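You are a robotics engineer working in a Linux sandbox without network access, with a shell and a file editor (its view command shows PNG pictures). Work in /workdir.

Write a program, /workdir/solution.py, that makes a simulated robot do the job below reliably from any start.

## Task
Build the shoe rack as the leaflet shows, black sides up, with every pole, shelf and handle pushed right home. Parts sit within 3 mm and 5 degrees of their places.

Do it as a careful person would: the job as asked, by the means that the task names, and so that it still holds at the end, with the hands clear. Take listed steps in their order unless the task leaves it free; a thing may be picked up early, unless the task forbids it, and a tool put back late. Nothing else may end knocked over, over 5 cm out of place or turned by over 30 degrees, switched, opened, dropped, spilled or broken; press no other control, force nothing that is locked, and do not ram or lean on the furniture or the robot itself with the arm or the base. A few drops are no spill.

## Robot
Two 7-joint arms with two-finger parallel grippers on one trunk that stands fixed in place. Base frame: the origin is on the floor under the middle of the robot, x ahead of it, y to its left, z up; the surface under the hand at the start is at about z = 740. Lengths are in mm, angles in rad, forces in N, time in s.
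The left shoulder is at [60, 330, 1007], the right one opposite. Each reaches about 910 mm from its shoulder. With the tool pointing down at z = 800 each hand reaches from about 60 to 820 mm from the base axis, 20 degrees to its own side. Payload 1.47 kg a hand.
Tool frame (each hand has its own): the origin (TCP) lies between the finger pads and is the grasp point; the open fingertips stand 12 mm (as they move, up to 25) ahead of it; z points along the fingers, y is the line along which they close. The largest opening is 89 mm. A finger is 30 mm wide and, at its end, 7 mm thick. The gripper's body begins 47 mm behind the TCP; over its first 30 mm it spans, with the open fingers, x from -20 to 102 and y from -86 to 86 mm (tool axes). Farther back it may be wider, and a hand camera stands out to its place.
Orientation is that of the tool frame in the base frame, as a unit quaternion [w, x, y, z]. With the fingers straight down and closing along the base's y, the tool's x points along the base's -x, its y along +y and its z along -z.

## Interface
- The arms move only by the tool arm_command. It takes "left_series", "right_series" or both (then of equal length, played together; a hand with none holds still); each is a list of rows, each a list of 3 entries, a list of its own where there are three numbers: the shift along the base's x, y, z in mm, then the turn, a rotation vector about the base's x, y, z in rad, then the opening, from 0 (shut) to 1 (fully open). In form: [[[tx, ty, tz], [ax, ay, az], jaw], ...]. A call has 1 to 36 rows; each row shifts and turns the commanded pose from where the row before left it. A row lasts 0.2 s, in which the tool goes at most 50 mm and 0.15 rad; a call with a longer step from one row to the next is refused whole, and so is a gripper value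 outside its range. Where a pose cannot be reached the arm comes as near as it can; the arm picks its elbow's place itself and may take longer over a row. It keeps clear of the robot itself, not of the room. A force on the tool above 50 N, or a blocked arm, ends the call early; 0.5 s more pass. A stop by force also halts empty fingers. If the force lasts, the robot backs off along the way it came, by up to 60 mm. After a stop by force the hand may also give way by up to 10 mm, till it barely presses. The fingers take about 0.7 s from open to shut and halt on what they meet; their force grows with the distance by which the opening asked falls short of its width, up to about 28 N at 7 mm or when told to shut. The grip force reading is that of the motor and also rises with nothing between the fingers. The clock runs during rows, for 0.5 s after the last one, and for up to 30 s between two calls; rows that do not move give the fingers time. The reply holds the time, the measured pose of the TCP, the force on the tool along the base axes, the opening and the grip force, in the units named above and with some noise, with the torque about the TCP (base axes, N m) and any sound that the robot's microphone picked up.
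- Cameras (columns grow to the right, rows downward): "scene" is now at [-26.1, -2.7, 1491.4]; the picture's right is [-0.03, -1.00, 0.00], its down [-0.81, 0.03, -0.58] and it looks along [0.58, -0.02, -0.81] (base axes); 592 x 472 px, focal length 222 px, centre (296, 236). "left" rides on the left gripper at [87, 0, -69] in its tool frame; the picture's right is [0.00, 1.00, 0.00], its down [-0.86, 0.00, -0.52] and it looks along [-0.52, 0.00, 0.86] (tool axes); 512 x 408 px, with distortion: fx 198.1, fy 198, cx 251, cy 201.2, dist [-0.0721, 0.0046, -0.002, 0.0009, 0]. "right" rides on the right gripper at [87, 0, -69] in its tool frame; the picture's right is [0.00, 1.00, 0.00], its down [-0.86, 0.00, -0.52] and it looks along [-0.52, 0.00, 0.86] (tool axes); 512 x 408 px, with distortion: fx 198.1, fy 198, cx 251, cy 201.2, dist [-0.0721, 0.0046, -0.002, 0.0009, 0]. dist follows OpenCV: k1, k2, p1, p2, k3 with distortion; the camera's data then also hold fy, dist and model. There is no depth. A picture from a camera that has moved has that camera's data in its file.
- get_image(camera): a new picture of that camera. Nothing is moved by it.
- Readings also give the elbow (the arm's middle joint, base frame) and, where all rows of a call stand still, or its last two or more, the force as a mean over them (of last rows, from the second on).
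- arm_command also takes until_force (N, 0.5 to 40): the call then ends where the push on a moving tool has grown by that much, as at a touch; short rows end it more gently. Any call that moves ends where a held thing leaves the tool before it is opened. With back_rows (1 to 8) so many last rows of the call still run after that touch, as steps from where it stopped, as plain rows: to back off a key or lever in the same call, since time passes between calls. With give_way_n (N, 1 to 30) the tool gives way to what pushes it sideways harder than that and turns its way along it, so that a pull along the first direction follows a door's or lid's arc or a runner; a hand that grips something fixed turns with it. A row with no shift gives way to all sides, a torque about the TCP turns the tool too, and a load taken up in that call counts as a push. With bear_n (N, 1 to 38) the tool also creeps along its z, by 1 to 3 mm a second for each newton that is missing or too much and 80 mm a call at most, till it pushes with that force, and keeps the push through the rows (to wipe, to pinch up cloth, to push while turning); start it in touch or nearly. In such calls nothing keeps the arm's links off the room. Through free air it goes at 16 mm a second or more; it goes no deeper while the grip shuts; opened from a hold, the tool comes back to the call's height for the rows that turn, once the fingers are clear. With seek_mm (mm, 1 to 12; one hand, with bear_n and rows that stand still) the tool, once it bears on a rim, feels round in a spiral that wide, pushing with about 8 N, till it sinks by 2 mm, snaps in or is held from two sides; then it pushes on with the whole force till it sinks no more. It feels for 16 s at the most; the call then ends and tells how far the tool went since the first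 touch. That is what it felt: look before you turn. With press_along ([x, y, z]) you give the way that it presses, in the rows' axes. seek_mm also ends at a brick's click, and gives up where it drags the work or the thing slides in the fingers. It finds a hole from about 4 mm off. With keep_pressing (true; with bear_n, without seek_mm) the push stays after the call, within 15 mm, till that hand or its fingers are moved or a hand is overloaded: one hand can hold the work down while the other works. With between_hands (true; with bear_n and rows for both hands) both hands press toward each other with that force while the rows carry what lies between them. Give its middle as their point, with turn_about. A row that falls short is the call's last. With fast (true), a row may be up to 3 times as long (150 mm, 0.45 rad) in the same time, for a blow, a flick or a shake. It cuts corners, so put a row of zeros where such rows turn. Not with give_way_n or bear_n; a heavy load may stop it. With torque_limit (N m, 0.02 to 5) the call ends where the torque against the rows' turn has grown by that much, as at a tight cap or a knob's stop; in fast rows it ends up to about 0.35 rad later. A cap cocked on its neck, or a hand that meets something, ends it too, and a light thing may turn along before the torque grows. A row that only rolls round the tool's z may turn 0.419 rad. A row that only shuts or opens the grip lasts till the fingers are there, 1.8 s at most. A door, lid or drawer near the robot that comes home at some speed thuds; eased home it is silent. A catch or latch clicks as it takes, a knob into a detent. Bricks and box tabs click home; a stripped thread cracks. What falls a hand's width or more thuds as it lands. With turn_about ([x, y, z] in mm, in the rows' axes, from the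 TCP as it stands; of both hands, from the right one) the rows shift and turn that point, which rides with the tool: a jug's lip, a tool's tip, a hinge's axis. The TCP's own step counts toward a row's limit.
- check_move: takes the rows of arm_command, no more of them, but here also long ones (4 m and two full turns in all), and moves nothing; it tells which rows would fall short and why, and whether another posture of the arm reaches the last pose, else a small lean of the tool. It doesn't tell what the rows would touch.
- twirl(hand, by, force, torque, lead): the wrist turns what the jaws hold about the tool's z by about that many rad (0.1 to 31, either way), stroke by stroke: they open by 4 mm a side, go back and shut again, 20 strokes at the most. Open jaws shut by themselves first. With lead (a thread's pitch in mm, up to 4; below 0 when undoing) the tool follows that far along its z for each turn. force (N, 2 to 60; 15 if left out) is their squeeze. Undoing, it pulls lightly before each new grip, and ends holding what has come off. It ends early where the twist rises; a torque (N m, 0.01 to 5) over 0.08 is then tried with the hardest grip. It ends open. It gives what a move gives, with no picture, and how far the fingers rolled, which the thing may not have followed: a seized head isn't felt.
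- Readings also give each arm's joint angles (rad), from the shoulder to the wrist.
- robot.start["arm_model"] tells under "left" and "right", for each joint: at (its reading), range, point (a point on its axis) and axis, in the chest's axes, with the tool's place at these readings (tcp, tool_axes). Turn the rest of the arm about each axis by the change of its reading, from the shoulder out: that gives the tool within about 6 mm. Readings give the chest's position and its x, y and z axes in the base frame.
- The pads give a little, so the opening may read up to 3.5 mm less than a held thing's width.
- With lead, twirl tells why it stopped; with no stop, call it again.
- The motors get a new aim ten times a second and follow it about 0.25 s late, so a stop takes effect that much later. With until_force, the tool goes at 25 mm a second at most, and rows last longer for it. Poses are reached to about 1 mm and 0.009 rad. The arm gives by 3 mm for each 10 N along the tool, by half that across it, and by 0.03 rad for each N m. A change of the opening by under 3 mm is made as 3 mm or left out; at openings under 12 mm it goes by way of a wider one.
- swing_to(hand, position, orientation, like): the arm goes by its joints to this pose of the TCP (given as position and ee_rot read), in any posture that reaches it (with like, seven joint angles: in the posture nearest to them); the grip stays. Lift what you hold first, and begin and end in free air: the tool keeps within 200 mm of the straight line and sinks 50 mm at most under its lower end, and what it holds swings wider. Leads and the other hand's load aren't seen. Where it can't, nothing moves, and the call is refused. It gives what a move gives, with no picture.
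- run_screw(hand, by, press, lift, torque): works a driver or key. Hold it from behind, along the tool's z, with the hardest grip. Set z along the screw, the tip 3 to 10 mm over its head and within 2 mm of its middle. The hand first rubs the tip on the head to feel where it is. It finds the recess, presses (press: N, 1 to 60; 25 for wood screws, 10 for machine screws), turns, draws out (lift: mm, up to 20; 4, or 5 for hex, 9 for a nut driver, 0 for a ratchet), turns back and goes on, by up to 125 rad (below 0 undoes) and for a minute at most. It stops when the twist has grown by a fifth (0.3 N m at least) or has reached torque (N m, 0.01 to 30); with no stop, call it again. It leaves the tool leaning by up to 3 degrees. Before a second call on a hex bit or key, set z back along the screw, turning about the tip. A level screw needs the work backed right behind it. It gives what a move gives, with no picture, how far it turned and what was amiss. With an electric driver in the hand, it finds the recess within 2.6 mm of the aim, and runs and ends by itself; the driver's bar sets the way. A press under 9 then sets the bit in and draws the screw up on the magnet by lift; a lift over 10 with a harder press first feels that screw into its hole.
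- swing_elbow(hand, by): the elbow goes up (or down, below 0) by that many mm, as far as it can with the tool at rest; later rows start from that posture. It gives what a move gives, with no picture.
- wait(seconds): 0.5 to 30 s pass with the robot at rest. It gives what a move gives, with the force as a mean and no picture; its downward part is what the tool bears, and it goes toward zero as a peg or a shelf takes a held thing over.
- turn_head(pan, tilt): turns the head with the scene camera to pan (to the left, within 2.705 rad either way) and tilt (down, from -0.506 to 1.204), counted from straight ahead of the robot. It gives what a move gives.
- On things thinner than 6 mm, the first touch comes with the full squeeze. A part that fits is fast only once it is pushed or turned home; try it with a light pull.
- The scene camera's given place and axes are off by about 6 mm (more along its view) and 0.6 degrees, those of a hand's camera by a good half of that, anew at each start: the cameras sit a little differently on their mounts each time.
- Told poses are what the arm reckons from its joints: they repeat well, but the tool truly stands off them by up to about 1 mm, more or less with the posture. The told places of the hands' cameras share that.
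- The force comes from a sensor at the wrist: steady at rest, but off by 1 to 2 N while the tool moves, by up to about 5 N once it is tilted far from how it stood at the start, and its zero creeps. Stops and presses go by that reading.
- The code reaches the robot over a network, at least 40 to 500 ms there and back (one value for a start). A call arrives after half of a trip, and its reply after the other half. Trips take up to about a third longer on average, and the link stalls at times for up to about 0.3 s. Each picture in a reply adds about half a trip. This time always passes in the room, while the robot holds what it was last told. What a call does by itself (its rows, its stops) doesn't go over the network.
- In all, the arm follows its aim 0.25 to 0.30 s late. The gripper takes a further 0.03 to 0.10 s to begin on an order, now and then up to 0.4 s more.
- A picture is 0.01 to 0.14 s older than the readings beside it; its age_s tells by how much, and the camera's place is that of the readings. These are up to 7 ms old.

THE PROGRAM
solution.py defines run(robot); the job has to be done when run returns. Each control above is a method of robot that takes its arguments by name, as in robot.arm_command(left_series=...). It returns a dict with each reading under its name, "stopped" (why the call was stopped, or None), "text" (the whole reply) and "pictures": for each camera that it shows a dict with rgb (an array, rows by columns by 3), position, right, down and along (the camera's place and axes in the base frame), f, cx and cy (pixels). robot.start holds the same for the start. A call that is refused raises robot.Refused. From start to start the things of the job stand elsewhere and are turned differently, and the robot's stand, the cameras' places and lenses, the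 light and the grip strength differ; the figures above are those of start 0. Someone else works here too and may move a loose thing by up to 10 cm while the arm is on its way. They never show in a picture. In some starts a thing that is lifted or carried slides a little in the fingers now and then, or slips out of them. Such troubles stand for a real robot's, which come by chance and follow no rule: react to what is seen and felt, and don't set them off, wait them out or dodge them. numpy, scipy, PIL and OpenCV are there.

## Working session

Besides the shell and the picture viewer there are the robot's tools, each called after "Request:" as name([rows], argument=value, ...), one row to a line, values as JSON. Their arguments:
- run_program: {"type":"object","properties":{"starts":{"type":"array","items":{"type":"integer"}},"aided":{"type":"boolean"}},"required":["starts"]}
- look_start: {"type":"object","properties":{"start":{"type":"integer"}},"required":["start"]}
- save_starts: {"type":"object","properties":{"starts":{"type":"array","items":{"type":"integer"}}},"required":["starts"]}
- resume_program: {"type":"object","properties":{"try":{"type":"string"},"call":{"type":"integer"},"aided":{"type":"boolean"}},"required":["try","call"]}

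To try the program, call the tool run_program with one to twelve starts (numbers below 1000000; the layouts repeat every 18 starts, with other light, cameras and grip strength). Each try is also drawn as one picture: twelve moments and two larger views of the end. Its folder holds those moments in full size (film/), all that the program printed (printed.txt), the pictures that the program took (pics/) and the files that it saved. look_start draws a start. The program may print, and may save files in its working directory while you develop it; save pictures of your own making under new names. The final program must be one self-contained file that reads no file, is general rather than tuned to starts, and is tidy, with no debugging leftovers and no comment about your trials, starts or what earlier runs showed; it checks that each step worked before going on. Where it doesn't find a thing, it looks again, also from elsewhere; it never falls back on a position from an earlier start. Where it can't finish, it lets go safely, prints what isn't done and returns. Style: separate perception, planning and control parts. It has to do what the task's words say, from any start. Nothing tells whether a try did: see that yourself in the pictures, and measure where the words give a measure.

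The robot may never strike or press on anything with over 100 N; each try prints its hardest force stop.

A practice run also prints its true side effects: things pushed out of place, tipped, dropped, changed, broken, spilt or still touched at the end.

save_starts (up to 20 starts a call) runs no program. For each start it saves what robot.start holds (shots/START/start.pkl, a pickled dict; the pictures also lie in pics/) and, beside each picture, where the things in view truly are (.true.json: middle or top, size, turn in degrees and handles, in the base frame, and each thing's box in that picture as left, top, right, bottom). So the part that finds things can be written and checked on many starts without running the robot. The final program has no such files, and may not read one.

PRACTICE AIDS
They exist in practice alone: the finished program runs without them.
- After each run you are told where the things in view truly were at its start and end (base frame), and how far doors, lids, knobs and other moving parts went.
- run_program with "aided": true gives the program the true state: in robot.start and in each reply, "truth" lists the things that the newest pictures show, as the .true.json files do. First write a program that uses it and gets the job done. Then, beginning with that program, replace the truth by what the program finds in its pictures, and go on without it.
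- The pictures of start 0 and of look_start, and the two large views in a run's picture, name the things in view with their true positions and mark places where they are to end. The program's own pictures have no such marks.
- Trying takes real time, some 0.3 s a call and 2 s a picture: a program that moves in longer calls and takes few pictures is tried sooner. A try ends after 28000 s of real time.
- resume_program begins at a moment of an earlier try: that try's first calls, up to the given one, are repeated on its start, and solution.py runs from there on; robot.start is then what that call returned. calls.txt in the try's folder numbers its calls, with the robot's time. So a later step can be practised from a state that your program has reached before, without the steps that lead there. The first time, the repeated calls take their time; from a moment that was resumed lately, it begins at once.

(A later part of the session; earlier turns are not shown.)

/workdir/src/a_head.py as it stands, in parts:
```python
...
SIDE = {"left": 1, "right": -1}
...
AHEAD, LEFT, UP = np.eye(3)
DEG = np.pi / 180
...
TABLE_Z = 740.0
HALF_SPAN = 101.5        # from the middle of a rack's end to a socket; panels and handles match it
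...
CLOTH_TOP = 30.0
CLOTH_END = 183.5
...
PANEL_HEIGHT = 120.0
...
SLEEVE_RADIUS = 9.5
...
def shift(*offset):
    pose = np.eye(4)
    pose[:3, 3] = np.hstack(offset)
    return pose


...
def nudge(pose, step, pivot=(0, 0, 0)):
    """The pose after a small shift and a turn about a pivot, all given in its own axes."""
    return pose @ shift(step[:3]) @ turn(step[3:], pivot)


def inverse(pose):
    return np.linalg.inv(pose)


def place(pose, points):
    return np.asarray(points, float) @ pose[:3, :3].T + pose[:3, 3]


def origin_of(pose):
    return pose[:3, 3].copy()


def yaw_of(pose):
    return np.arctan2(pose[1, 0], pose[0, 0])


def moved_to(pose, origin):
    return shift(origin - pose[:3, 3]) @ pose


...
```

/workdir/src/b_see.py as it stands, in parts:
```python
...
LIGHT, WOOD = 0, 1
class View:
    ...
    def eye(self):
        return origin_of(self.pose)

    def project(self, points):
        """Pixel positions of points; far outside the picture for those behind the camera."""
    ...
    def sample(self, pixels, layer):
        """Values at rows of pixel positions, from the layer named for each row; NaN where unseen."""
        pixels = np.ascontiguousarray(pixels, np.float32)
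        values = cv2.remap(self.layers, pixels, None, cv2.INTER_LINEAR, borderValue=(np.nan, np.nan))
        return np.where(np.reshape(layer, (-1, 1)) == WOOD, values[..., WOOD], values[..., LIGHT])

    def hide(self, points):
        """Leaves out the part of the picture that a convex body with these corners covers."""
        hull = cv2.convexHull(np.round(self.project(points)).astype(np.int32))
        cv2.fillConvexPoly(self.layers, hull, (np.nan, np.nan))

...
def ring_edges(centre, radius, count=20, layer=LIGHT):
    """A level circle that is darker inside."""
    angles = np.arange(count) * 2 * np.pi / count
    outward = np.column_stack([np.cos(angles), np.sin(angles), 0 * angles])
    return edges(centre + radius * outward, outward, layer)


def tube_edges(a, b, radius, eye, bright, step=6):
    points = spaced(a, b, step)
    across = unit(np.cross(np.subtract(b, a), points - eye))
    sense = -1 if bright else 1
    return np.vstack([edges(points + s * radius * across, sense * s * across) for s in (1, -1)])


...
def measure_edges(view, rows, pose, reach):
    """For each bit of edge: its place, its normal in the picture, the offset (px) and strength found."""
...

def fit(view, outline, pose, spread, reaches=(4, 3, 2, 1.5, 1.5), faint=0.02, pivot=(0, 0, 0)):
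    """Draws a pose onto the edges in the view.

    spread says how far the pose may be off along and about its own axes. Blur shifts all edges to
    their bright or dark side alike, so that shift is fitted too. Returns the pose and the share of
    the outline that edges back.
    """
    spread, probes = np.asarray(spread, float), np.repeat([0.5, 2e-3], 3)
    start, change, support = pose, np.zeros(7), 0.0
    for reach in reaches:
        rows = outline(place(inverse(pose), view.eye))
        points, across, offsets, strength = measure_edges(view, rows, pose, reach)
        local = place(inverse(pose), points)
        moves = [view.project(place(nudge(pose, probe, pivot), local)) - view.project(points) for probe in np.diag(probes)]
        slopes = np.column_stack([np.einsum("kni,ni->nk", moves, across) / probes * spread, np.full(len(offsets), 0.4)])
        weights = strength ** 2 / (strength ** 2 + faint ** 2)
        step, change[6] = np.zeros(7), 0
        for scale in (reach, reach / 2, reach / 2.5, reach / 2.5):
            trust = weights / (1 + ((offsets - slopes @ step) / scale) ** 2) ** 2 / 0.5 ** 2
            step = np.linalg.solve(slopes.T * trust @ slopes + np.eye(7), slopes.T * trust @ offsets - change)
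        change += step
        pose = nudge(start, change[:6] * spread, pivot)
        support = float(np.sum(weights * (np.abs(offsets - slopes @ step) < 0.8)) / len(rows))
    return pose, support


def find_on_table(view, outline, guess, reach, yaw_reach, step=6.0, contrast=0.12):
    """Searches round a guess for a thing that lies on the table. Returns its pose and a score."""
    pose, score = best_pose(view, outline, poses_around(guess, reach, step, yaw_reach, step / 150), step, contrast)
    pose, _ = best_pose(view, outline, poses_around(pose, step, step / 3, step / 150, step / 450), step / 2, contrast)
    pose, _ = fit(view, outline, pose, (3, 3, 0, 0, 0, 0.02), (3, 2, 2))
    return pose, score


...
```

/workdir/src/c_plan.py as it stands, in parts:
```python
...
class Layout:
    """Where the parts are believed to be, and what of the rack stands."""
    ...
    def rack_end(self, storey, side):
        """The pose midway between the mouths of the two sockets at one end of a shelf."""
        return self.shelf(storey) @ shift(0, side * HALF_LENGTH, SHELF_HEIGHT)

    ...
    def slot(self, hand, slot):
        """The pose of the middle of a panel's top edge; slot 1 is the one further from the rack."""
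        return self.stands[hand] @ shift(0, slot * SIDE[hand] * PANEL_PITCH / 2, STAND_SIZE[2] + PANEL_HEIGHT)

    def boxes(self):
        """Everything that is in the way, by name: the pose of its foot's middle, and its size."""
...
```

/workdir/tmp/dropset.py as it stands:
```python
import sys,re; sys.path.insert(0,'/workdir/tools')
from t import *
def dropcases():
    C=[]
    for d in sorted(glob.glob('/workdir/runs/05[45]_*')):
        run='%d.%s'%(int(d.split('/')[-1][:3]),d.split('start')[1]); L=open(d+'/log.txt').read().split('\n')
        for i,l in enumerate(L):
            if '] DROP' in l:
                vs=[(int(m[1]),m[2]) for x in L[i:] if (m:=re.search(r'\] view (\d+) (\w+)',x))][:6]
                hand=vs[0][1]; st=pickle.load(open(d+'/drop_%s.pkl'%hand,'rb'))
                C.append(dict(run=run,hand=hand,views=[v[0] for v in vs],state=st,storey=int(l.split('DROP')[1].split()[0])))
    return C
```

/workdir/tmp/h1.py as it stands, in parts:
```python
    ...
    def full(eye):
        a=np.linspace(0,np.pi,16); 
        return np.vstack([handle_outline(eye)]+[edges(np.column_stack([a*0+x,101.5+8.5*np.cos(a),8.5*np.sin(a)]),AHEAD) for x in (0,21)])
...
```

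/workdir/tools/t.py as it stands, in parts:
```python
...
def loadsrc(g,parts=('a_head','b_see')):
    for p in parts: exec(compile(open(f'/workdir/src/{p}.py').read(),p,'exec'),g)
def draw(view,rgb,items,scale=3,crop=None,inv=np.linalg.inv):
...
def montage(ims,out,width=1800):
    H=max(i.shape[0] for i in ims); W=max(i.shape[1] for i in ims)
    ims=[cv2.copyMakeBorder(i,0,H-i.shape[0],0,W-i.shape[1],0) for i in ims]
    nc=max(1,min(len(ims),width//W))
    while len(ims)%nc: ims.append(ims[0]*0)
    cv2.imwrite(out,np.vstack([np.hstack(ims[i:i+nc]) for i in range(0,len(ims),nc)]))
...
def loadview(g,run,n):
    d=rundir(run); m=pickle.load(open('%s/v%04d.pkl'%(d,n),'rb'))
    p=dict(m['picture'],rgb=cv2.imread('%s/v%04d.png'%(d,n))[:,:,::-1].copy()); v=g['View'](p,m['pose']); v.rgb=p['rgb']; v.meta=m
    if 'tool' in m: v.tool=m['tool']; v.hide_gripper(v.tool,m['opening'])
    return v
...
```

View /workdir/tmp/m.png

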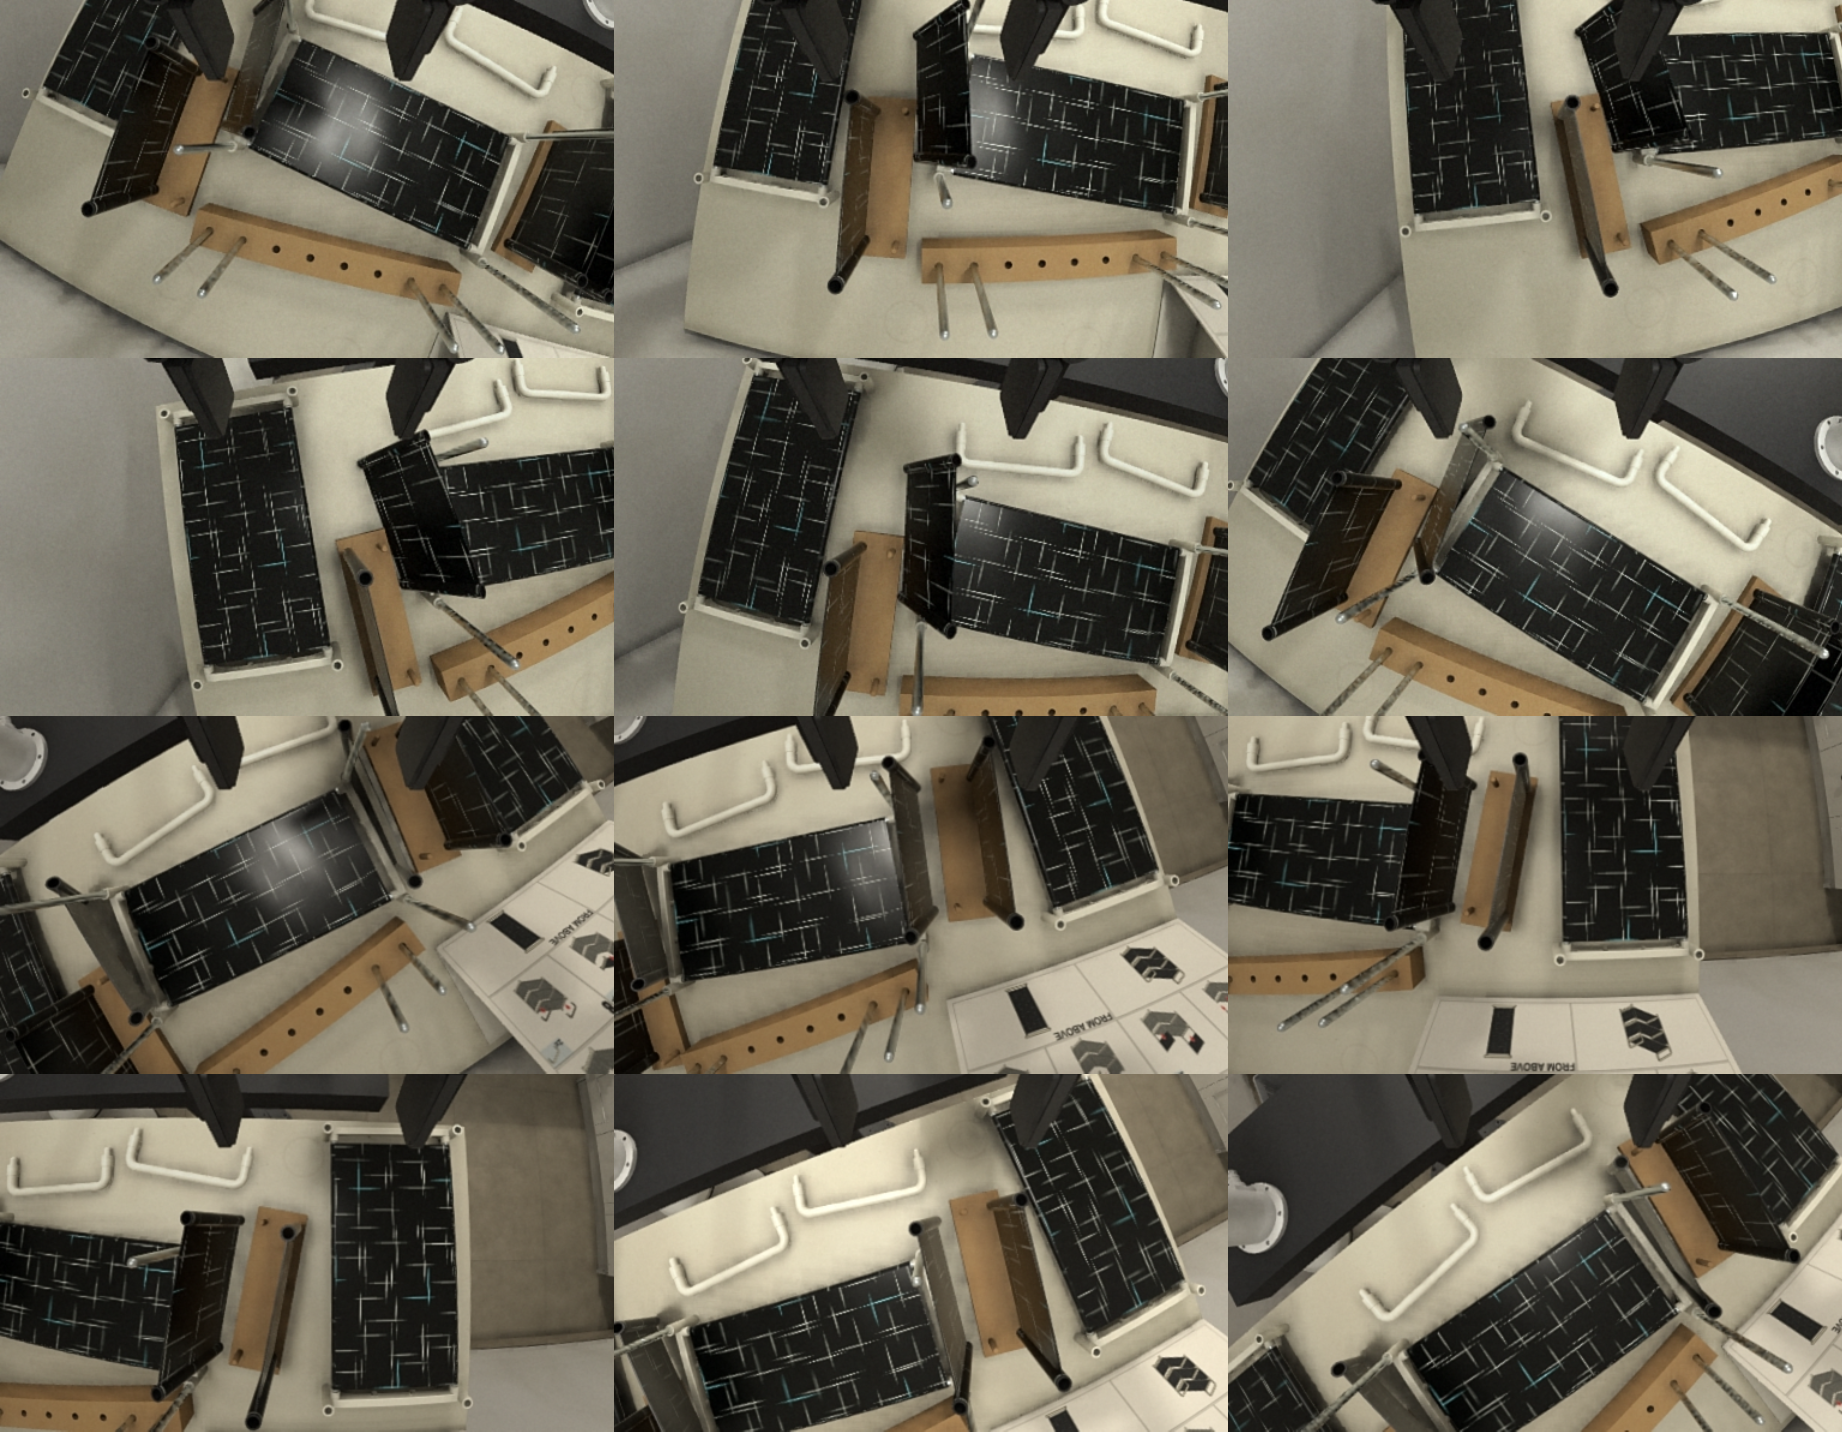

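```bash
cd /workdir; python3 - <<'EOF'
p='src/b_see.py'; s=open(p).read()
a=s.index("def fit(view, outline"); b=s.index("def find_on_table")
s=s[:a]+'''def edge_equations(view, outline, pose, reach, pivot):
    """For each bit of edge in the view: how far (px) it moves with each step of the pose, its offset and its strength."""
    probes = np.repeat([0.5, 2e-3], 3)
    points, across, offsets, strength = measure_edges(view, outline(place(inverse(pose), view.eye)), pose, reach)
    local = place(inverse(pose), points)
    moves = [view.project(place(nudge(pose, probe, pivot), local)) - view.project(points) for probe in np.diag(probes)]
    return np.einsum("kni,ni->nk", moves, across) / probes, offsets, strength


def fit(view, outline, pose, spread, reaches=(4, 3, 2, 1.5, 1.5), faint=0.02, pivot=(0, 0, 0), more_views=()):
    """Draws a pose onto the edges in the view.

    spread says how far the pose may be off along and about its own axes. Blur shifts all edges to
    their bright or dark side alike, so that shift is fitted too. Returns the pose and the share of
    the outline that edges back.
    """
    views, start, change, backed = [view, *more_views], pose, np.zeros(7), 0.0
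    for reach in reaches:
        equations = [edge_equations(each, outline, pose, reach, pivot) for each in views]
        slopes, offsets, strength = map(np.concatenate, zip(*equations))
        slopes = np.column_stack([slopes * spread, np.full(len(offsets), 0.4)])
        weights = strength ** 2 / (strength ** 2 + faint ** 2)
        step, change[6] = np.zeros(7), 0
        for scale in (reach, reach / 2, reach / 2.5, reach / 2.5):
            trust = weights / (1 + ((offsets - slopes @ step) / scale) ** 2) ** 2 / 0.5 ** 2
            step = np.linalg.solve(slopes.T * trust @ slopes + np.eye(7), slopes.T * trust @ offsets - change)
        change += step
        pose = nudge(start, change[:6] * spread, pivot)
        backed = np.sum(weights * (np.abs(offsets - slopes @ step) < 0.8))
    return pose, float(backed / sum(len(outline(place(inverse(pose), each.eye))) for each in views))


'''+s[b:]
open(p,'w').write(s)
EOF
cat > tmp/fallen.py <<'EOF'

def sheet_points(half_width, lengthwise, counts):
    return np.array(list(itertools.product(np.linspace(-half_width, half_width, counts[0]), *lengthwise)))

PANEL_POINTS = np.array(list(itertools.product(np.linspace(-105, 105, 8), [0], np.linspace(-116, -4, 5))))
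CLOTH_POINTS = np.array(list(itertools.product(np.linspace(-97, 97, 5), np.linspace(-CLOTH_END, CLOTH_END, 8), [CLOTH_TOP])))
PANEL_MIDDLE = np.array([0, 0, -PANEL_HEIGHT / 2])

def panel_outline(eye):
    rows = []
    for sign in (1, -1):
        top, bottom = np.array([sign * HALF_SPAN, 0, 0]), np.array([sign * HALF_SPAN, 0, -PANEL_HEIGHT])
        rows.append(tube_edges(top - 4 * UP, bottom + 4 * UP, SLEEVE_RADIUS, eye, bright=False, step=8))
        rows += [ring_edges(end, SLEEVE_RADIUS, 12) for end in (top, bottom)]
    for z in (0, -PANEL_HEIGHT):
        rows.append(tube_edges((-85, 0, z), (85, 0, z), 0.7, eye, bright=False, step=14))
    return np.vstack(rows)

def darkness(views, poses, points):
    placed = (np.column_stack([points, np.ones(len(points))]) @ poses[:, :3].reshape(-1, 4).T).reshape(len(points), -1, 3)
    total = 0
    for view in views:
        light = view.sample(view.project(placed), LIGHT)
        total += np.nan_to_num(np.clip((P['mid'] - light) / P['soft'], P['neg'], 1)).mean(axis=0)
    return total / len(views)

P=dict(mid=0.45,soft=0.15,neg=-1.5,n=20000,rounds=14,keep=200)
def search_dark(views, points, start, spread):
    """start: pose about the part's middle"""
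    random = np.random.default_rng(0)
    def jitter(poses, spread):
        steps = random.normal(size=(len(poses), 6)) * spread
        poses = poses.copy()
        poses[:, :3, 3] += steps[:, :3]
        poses[:, :3, :3] = poses[:, :3, :3] @ Rotation.from_rotvec(steps[:, 3:]).as_matrix()
        return poses
    poses = jitter(np.repeat([start], P['n'], axis=0), spread)
    scores = darkness(views, poses, points)
    poses = poses[np.argsort(-scores)[:P['keep']]]
    for size in np.geomspace(20, 2, P['rounds']):
        tried = np.concatenate([poses] + [jitter(poses, size * np.repeat([1, 0.012], 3) * random.random((len(poses), 6))) for _ in range(15)])
        scores = darkness(views, tried, points).reshape(16, -1)
        poses = tried.reshape(16, -1, 4, 4)[scores.argmax(axis=0), np.arange(len(poses))]
    scores = scores.max(axis=0); order = np.argsort(-scores)
    return poses[order], scores[order]
EOF
cat > tmp/d2.py <<'EOF'
import sys; sys.path.insert(0,'/workdir/tmp')
from dropset import *
from multiprocessing import Pool
G={}; loadsrc(G,('a_head','b_see','c_plan')); exec(open('/workdir/tmp/fallen.py').read(),G); globals().update({k:v for k,v in G.items() if not k.startswith('__')})
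np.set_printoptions(precision=1,suppress=True,linewidth=200)
C=dropcases()
def truth_of(c,views,L):
    side=SIDE[c['hand']]; known=[place(L.slot(c['hand'],s),PANEL_MIDDLE) for s in L.full_slots[c['hand']]]+[place(L.rack_end(st,sd),60*UP) for st,sd in L.rack_panels]
    for v in views:
        for t in v.meta['truth']:
            if t['name'].endswith('panel') and (t['centre'][1]-L.rack[1,3])*side>0 and all(np.linalg.norm(t['centre']-k)>12 for k in known): return t
def job(k):
    c=C[k]; L=Layout(); L.__dict__.update(c['state']['layout']); hand=c['hand']
    views=[loadview(G,c['run'],n) for n in c['views']]; t=truth_of(c,views,L); t0=time.process_time()
    masked=[loadview(G,c['run'],n) for n in c['views']]
    for v in masked:
        for name,(foot,size) in L.boxes().items():
            if name[0] in('spare','shelf'): v.hide(place(foot,CLOTH_POINTS*(1.05,1.03,1)))
            if name[0] in('slot','panel'): v.hide(place(foot,[p+(0,y,PANEL_HEIGHT) for p in PANEL_POINTS*(1.08,1,1.04) for y in (-9,9)]))
    mid=(origin_of(L.rack_end(0,SIDE[hand]))+origin_of(L.slot(*c['state']['slot'][1:])))/2; mid[2]=795
    poses,scores=G['search_dark'](masked,PANEL_POINTS-PANEL_MIDDLE,moved_to(L.rack,mid),(60,70,15,0.7,0.1,0.4))
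    pose=poses[0]@shift(-PANEL_MIDDLE)
    p2,sup=fit(views[0],panel_outline,pose,(4,4,4,.05,.05,.05),(6,5,4,3,2,1.5),pivot=PANEL_MIDDLE,more_views=views[1:])
    def err(p):
        if t is None: return 'no truth %s'%place(p,PANEL_MIDDLE)
        return '%s yaw %.0f tilt %.0f'%(place(p,PANEL_MIDDLE)-t['centre'],(yaw_of(p)/DEG-t['yaw'])%180-90,np.arccos(abs(p[2,2]))/DEG-min(t['tilt'],180-t['tilt']))
    if len(sys.argv)>1:
        montage([draw(m,v.rgb,[(panel_outline,pose),(panel_outline,p2)],2,(60,0,460,300))[::-1,::-1] for v,m in zip(views,masked)],'/workdir/tmp/m.png',2400)
    return '%d %s %s tilt %s score %.2f %s | sup %.2f %s  %.1fs'%(k,c['run'],hand,t and t['tilt'],scores[0],err(pose),sup,err(p2),time.process_time()-t0)
if __name__=='__main__':
    with Pool(2) as Q:
        for r in Q.map(job,list(map(int,sys.argv[1:])) or range(len(C))): print(r)
EOF
time OMP_NUM_THREADS=1 OPENBLAS_NUM_THREADS=1 python3 tmp/d2.py
```

```text
0 54.84 right tilt 11 score 0.72 [  4.   -3.  -20.6] yaw 0 tilt -5 | sup 0.34 [ 2.2 -0.1 -4.2] yaw 1 tilt -1  0.9s
1 54.84 left tilt 17 score 0.85 [  9.9  -2.5 -25.1] yaw 1 tilt -5 | sup 0.44 [ 0.7 -0.8 -2.9] yaw 0 tilt -0  0.8s
2 54.85 right tilt 34 score 0.90 [  1.2  -5.8 -50.9] yaw -1 tilt -23 | sup 0.26 [  2.1  -7.3 -48.5] yaw -1 tilt -24  0.8s
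3 54.85 left tilt 14 score 0.60 [  4.4  -1.2 -16.7] yaw 2 tilt -6 | sup 0.48 [ 0.4 -0.4 -1.8] yaw 0 tilt -0  0.8s
4 54.86 right tilt 14 score 0.71 [ 2.2  0.1 -7.7] yaw 1 tilt -4 | sup 0.38 [ 0.9 -0.3  0.2] yaw 1 tilt -1  0.8s
5 54.86 left tilt 19 score 0.86 [  7.4  -2.3 -37.9] yaw 2 tilt -9 | sup 0.22 [  2.7  -0.5 -26.4] yaw 2 tilt -8  0.9s
6 54.87 right tilt 24 score 0.85 [  7.1   1.5 -35.9] yaw -0 tilt -11 | sup 0.25 [  1.9   1.1 -26.4] yaw -2 tilt -9  0.9s
7 54.87 left tilt 16 score 0.78 [  4.   -2.8 -26. ] yaw 1 tilt -3 | sup 0.49 [ 0.4  0.9 -1.4] yaw -0 tilt -0  0.8s
8 54.88 right tilt 0 score 0.67 [ 6.2 -7.3 -5.9] yaw 2 tilt 8 | sup 0.29 [ 6.1 -2.8 -9.5] yaw 1 tilt 6  0.8s
9 54.88 left tilt 0 score 0.76 [ 1.9  5.4 -2.2] yaw -2 tilt 4 | sup 0.37 [-0.8 -0.7 -1.7] yaw -1 tilt 0  0.8s
10 54.89 right tilt 24 score 0.85 [  4.8   0.6 -17.6] yaw -0 tilt -4 | sup 0.41 [1.3 1.1 0.7] yaw 1 tilt 0  0.8s
11 54.89 left tilt 19 score 0.91 [  5.8  -1.8 -19.2] yaw -2 tilt -5 | sup 0.45 [ 0.2  0.1 -1.3] yaw -1 tilt 0  0.8s
12 54.90 right tilt 14 score 0.69 [ 4.7  0.7 -4.2] yaw 1 tilt -1 | sup 0.42 [ 0.1 -0.5 -0.1] yaw -0 tilt 1  0.8s
13 54.90 left tilt 88 score 0.93 [ 38.1   1.3 -37.4] yaw 84 tilt -39 | sup 0.13 [ 39.   -1.9 -41.1] yaw 82 tilt -37  0.8s
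14 54.91 right tilt 0 score 0.66 [-0.3 -8.  -0.5] yaw -1 tilt 5 | sup 0.44 [-0.3 -0.5 -0.4] yaw -0 tilt 1  0.8s
15 54.91 left tilt 0 score 0.76 [ 7.6  8.  -5.7] yaw -2 tilt 9 | sup 0.35 [ 1.9 -0.1 -4.4] yaw -0 tilt 2  0.9s
16 54.92 right tilt 0 score 0.69 [  5.  -10.9 -16.1] yaw 1 tilt 10 | sup 0.24 [  5.1  -6.9 -10.3] yaw 1 tilt 9  0.9s
17 54.92 left tilt 21 score 0.93 [  6.4  -0.3 -41.4] yaw 3 tilt -11 | sup 0.19 [  8.4  -0.1 -46.6] yaw 1 tilt -12  0.8s
18 54.94 right tilt 0 score 0.76 [ 8.1 -7.  -8.7] yaw 1 tilt 5 | sup 0.43 [ 0.1 -0.9 -0.6] yaw 0 tilt 0  0.8s
19 54.94 left tilt 21 score 0.90 [  4.3  -2.5 -22.1] yaw 1 tilt -5 | sup 0.30 [ 0.1 -1.8 -9.9] yaw 1 tilt -3  0.9s
20 54.95 right tilt 0 score 0.62 [ 4.6 -5.2 -6.2] yaw 2 tilt 0 | sup 0.44 [ 0.5 -0.7 -0.8] yaw -0 tilt 0  0.8s
21 54.95 left tilt 0 score 0.58 [ 2.4 -0.8 -8. ] yaw 0 tilt 2 | sup 0.39 [ 0.1  0.8 -1.6] yaw -0 tilt 0  0.8s
22 54.97 right tilt 17 score 0.70 [  4.3   4.4 -21.4] yaw 0 tilt -2 | sup 0.41 [-0.1  0.3  0.1] yaw 2 tilt 0  0.8s
23 54.97 left tilt 10 score 0.69 [  0.1   0.4 -11.9] yaw 0 tilt -4 | sup 0.38 [-0.3 -0.1 -0.2] yaw -1 tilt -1  0.8s
24 55.100 right tilt 57 score 0.94 [  3.3 -10.2 -14.8] yaw -28 tilt -7 | sup 0.19 [ 7.  -8.8 -6.4] yaw -30 tilt -8  0.8s
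25 55.100 left tilt 11 score 0.52 [  1.5  -3.2 -54.5] yaw 0 tilt -2 | sup 0.20 [ -2.2  -0.2 -49.8] yaw -0 tilt -9  0.9s
26 55.101 right tilt 0 score 0.92 [  6.4  -6.1 -13. ] yaw 1 tilt 7 | sup 0.50 [-0.2  0.9 -0.5] yaw -0 tilt 1  0.8s
27 55.101 left tilt 0 score 0.83 [ 5.3 -2.2 -8.3] yaw -0 tilt 3 | sup 0.50 [-0.4 -0.9  0.2] yaw -1 tilt 0  0.8s
28 55.102 right tilt 0 score 0.67 [  5.1  -7.6 -16.9] yaw -0 tilt 6 | sup 0.50 [ 0.7  0.5 -2.1] yaw -1 tilt 1  0.8s
29 55.102 left tilt 90 score 0.51 [  4.6  36.  -50.9] yaw -86 tilt -80 | sup 0.33 [  4.8  41.8 -43.3] yaw -87 tilt -81  0.8s
30 55.103 right tilt 88 score 0.19 [ 62.   46.  -30.7] yaw -20 tilt -68 | sup 0.20 [ 66.4  46.1 -38.4] yaw -21 tilt -69  0.8s
31 55.103 left tilt 0 score 0.38 [  3.8  -7.7 -21.3] yaw -1 tilt 7 | sup 0.36 [ 1.8 -1.  -5.3] yaw -0 tilt 1  0.9s
32 55.104 right tilt 45 score 0.92 [ 3.4 -3.1  2.4] yaw -21 tilt 6 | sup 0.20 [ 3.5 -7.3 -3.6] yaw -25 tilt 8  0.9s
33 55.104 left tilt 0 score 0.28 [-58.5  -6.6 -28.5] yaw -2 tilt 25 | sup 0.19 [-53.6  -4.6 -25.4] yaw -3 tilt 22  0.9s
34 55.105 right tilt 90 score 0.92 [ 33.2  -6.9 -14.5] yaw -75 tilt -24 | sup 0.15 [ 34.8  -7.3 -19.1] yaw -71 tilt -27  0.9s
35 55.105 left tilt 50 score 0.97 [  2.   15.8 -55.1] yaw -1 tilt -40 | sup 0.37 [  2.3  15.1 -52.3] yaw -1 tilt -34  0.8s
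36 55.106 right tilt 0 score 0.68 [  8.2  -3.8 -24.1] yaw 1 tilt 6 | sup 0.54 [ 1.6  1.  -0.4] yaw 1 tilt 1  0.8s
37 55.106 left tilt 10 score 0.50 [  3.8  -0.9 -26.6] yaw -0 tilt 0 | sup 0.46 [ 1.9 -0.3 -4.6] yaw 1 tilt 0  0.8s
38 55.99 right tilt 0 score 0.83 [ 6.8 -5.8 -5.3] yaw -0 tilt 3 | sup 0.50 [ 2.2 -2.   1.3] yaw -1 tilt 1  0.8s
39 55.99 left tilt 90 score 0.99 [ 1.5 10.6  3.9] yaw -58 tilt -30 | sup 0.15 [ 2.7 15.  16. ] yaw -55 tilt -30  0.8s
real	0m20.031s
user	0m35.902s
sys	0m2.327s
```

```bash
cd /workdir; python3 - <<'EOF'
s=open('tmp/fallen.py').read()
a=s.index("def darkness"); b=s.index("P=dict")
s=s[:a]+'''def darkness(views, poses, points):
    placed = (np.column_stack([points, np.ones(len(points))]) @ poses[:, :3].reshape(-1, 4).T).reshape(len(points), -1, 3)
    total = 0
    for view in views:
        light = view.sample(view.project(placed), LIGHT)
        sight = placed - view.eye
        distance = np.linalg.norm(sight, axis=-1)
        area = (np.abs(np.sum(sight * poses[:, :3, 1], axis=-1)) / distance + P['thick']) * (300 / distance) ** 2
        total += np.mean(area * np.nan_to_num(np.clip((P['mid'] - light) / P['soft'], P['neg'], 1)), axis=0)
    return total / len(views) - np.maximum(TABLE_Z + 3 - placed[..., 2].min(axis=0), 0) / 100

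'''+s[b:]
s=s.replace("P=dict(","P=dict(thick=0.15,").replace("np.linspace(-105, 105, 8), [0], np.linspace(-116, -4, 5)","np.linspace(-105, 105, 12), [0], np.linspace(-115, -5, 8)")
open('tmp/fallen.py','w').write(s)
EOF
time OMP_NUM_THREADS=1 OPENBLAS_NUM_THREADS=1 python3 tmp/d2.py
```

```text
0 54.84 right tilt 11 score 0.23 [ 2.4 -4.1  6.7] yaw 0 tilt 3 | sup 0.39 [ 1.4  0.3 -0.9] yaw -0 tilt 0  3.7s
1 54.84 left tilt 17 score 0.24 [ 5.7 -3.2 -3.2] yaw 0 tilt 3 | sup 0.44 [ 0.7 -0.8 -2.5] yaw 0 tilt 0  3.6s
2 54.85 right tilt 34 score 0.34 [-1.8 -1.5  0.2] yaw -0 tilt 2 | sup 0.47 [-0.4 -0.5  0. ] yaw 1 tilt 0  3.6s
3 54.85 left tilt 14 score 0.17 [ 2.7 -1.4 -2.4] yaw -1 tilt -0 | sup 0.48 [ 0.4 -0.4 -1.7] yaw 0 tilt -0  3.6s
4 54.86 right tilt 14 score 0.25 [ 2.5 -1.1  2.8] yaw 1 tilt -0 | sup 0.41 [ 0.7 -0.3  0.5] yaw 1 tilt -0  3.5s
5 54.86 left tilt 19 score 0.26 [ 3.1 -2.1 -4.8] yaw 1 tilt 2 | sup 0.44 [ 0.1 -0.3 -0.5] yaw 1 tilt 1  3.6s
6 54.87 right tilt 24 score 0.28 [-0.9 -0.3 -0.2] yaw -2 tilt 1 | sup 0.43 [ 0.4 -1.  -0.9] yaw -1 tilt 0  3.4s
7 54.87 left tilt 16 score 0.25 [1.  1.5 3.6] yaw -0 tilt 1 | sup 0.48 [ 0.4  0.9 -1.3] yaw -0 tilt -0  3.6s
8 54.88 right tilt 0 score 0.21 [ 0.5 -6.1  8. ] yaw 1 tilt 4 | sup 0.40 [0.3 0.2 0.3] yaw 1 tilt 0  3.6s
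9 54.88 left tilt 0 score 0.22 [ 1.8 -2.7  5.8] yaw -1 tilt 4 | sup 0.37 [-0.9 -0.8 -1.4] yaw -1 tilt 0  3.7s
10 54.89 right tilt 24 score 0.33 [ 1.9  1.7 -4.1] yaw -0 tilt 4 | sup 0.42 [1.3 1.1 0.9] yaw 1 tilt 0  3.7s
11 54.89 left tilt 19 score 0.29 [ 0.8 -3.2 -3.1] yaw -1 tilt 5 | sup 0.47 [ 0.1  0.  -0.6] yaw -1 tilt 0  3.7s
12 54.90 right tilt 14 score 0.23 [ 4.4 -0.4 -1.4] yaw 0 tilt 0 | sup 0.42 [ 0.1 -0.5 -0.1] yaw -0 tilt 1  3.5s
13 54.90 left tilt 88 score 0.47 [-3.6  0.9 -0.2] yaw 71 tilt -2 | sup 0.43 [-0.3 -0.7  0.4] yaw 73 tilt -0  3.6s
14 54.91 right tilt 0 score 0.20 [-0.2 -7.8  2.3] yaw -1 tilt 6 | sup 0.41 [-0.5 -1.1 -1.1] yaw -0 tilt 0  3.7s
15 54.91 left tilt 0 score 0.22 [-1.   7.3  2.7] yaw -2 tilt 8 | sup 0.29 [ 1.   1.2 -0.5] yaw -1 tilt 2  3.6s
16 54.92 right tilt 0 score 0.21 [-0.2 -8.1  3.9] yaw 0 tilt 7 | sup 0.41 [-0.3 -0.5 -1.5] yaw -0 tilt 0  3.5s
17 54.92 left tilt 21 score 0.29 [ 0.2 -4.6  3.2] yaw 0 tilt 6 | sup 0.44 [-1.  -0.4  0.1] yaw 0 tilt 0  3.6s
18 54.94 right tilt 0 score 0.23 [ 2.7 -7.   5.3] yaw 1 tilt 6 | sup 0.42 [ 0.2 -1.  -0.4] yaw 0 tilt 0  3.6s
19 54.94 left tilt 21 score 0.25 [ 3.7 -4.1 -5. ] yaw 2 tilt 2 | sup 0.47 [-0.3  0.   0.3] yaw -0 tilt 0  3.6s
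20 54.95 right tilt 0 score 0.19 [ 2.7 -8.9  9.1] yaw 1 tilt 7 | sup 0.36 [ 0.9 -1.9 -1.4] yaw -0 tilt 1  3.7s
21 54.95 left tilt 0 score 0.19 [3.7 0.1 1.7] yaw -0 tilt 1 | sup 0.39 [ 0.1  0.8 -1.5] yaw -0 tilt 0  3.6s
22 54.97 right tilt 17 score 0.23 [ 1.2  1.3 -4. ] yaw 1 tilt -1 | sup 0.40 [0.6 0.4 0.9] yaw 2 tilt -0  3.9s
23 54.97 left tilt 10 score 0.22 [ 0.7  0.2 -0.7] yaw -0 tilt -0 | sup 0.38 [-0.2 -0.1 -0.1] yaw -1 tilt -1  3.9s
24 55.100 right tilt 57 score 0.24 [2.  3.1 4.7] yaw -5 tilt 2 | sup 0.55 [ 1.3  1.3 -0.2] yaw -4 tilt 0  3.6s
25 55.100 left tilt 11 score 0.07 [-0.7  2.4  2.4] yaw 3 tilt -1 | sup 0.45 [ 0.1  0.4 -2. ] yaw 0 tilt 1  3.6s
26 55.101 right tilt 0 score 0.15 [  5.9  26.5 -28.1] yaw 0 tilt 66 | sup 0.23 [  4.6  31.  -27.2] yaw -1 tilt 67  3.5s
27 55.101 left tilt 0 score 0.13 [ 3.1 -3.8 -1.8] yaw -0 tilt 4 | sup 0.50 [-0.4 -0.9  0.4] yaw -1 tilt 0  3.7s
28 55.102 right tilt 0 score 0.09 [  4.6  -6.4 -10.3] yaw 0 tilt 6 | sup 0.49 [ 0.6  0.5 -1.9] yaw -1 tilt 1  4.3s
29 55.102 left tilt 90 score 0.12 [  7.1 -11.1   7.5] yaw -86 tilt -8 | sup 0.41 [ 1.9 -3.3 -1.9] yaw -88 tilt -3  3.8s
30 55.103 right tilt 88 score 0.02 [44.5 26.1 26.2] yaw -37 tilt -56 | sup 0.18 [44.7 30.8 29.2] yaw -37 tilt -55  3.6s
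31 55.103 left tilt 0 score 0.03 [ 0.7 -1.1  3. ] yaw 1 tilt 3 | sup 0.40 [ 1.1 -0.1 -0.3] yaw -0 tilt 0  3.4s
32 55.104 right tilt 45 score 0.22 [-0.4  3.2  7. ] yaw -4 tilt 1 | sup 0.51 [ 1.3  1.  -0.9] yaw -2 tilt -0  3.4s
33 55.104 left tilt 0 score 0.01 [-92.2 -59.3 -36.2] yaw -1 tilt 88 | sup 0.20 [-86.8 -58.5 -42.4] yaw -1 tilt 89  3.5s
34 55.105 right tilt 90 score 0.27 [  1.1 -16.4 -10.1] yaw -89 tilt -5 | sup 0.43 [ -0.  -13.2  -0.8] yaw 89 tilt -3  3.4s
35 55.105 left tilt 50 score 0.24 [ 0.8 -1.8  6.7] yaw -0 tilt 1 | sup 0.49 [-0.   0.2 -1.1] yaw 0 tilt 0  3.6s
36 55.106 right tilt 0 score 0.08 [  5.4  -2.6 -10.3] yaw 1 tilt 4 | sup 0.54 [ 1.6  1.1 -0.1] yaw 1 tilt 1  3.6s
37 55.106 left tilt 10 score 0.06 [1.3 0.7 1.8] yaw 1 tilt -0 | sup 0.47 [ 1.9 -0.2 -4.1] yaw 1 tilt 0  3.5s
38 55.99 right tilt 0 score 0.13 [18.2 -0.1 19.9] yaw -10 tilt 41 | sup 0.17 [13.   0.1 25.4] yaw -12 tilt 44  3.6s
39 55.99 left tilt 90 score 0.30 [1.4 0.7 1.3] yaw 89 tilt -7 | sup 0.44 [ 0.5  0.2 -3.5] yaw -89 tilt -0  3.4s
real	1m17.618s
user	2m18.783s
sys	0m10.538s
```

```bash
cd /workdir && ls && wc -l src/*.py && cat tools/mk.py && ls runs | tail -20
```

```text
pics
runs
shots
solution.py
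src
start0
tmp
tools
  160 src/a_head.py
  457 src/b_see.py
  252 src/c_plan.py
  182 src/d_move.py
  105 src/dev.py
  633 src/e_job.py
    5 src/f_run.py
 1794 total
#!/usr/bin/env python3
"""mk.py final | mk.py [resume=RUN:STEP] [stop=N] [truth=pole,shelf]"""
import sys,pickle,glob,types
src=''.join(open(f'/workdir/src/{p}.py').read() for p in ('a_head','b_see','c_plan','d_move','e_job','f_run'))
if 'final' not in sys.argv:
    o=dict(a.split('=') for a in sys.argv[1:]); res=None
    if 'resume' in o:
        r,s=o['resume'].split(':'); r=r.split('.'); d=glob.glob('/workdir/runs/%03d_start%s'%(int(r[0]),r[1] if len(r)>1 else '*'))[0]; res='%s/s%02d.pkl'%(d,int(s))
        print('try',d.split('/')[-1],'call',pickle.load(open(res,'rb'))['n'])
    src+='\nRESUME=%r\nSTOP=%s\nTRUTH=%r\n'%(res,o.get('stop','None'),o.get('truth','').split(',') if 'truth' in o else None)+open('/workdir/src/dev.py').read()
    if 'extra' in o: src+=open(o['extra']).read()
open('/workdir/solution.py','w').write(src)
compile(src,'solution.py','exec')
057_start98
058_start98
059_start98
060_start98
061_start98
062_start76
062_start98
063_start98
064_start108
064_start109
064_start110
064_start111
064_start112
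064_start113
064_start114
064_start115
064_start116
064_start76
064_start94
064_start98
```

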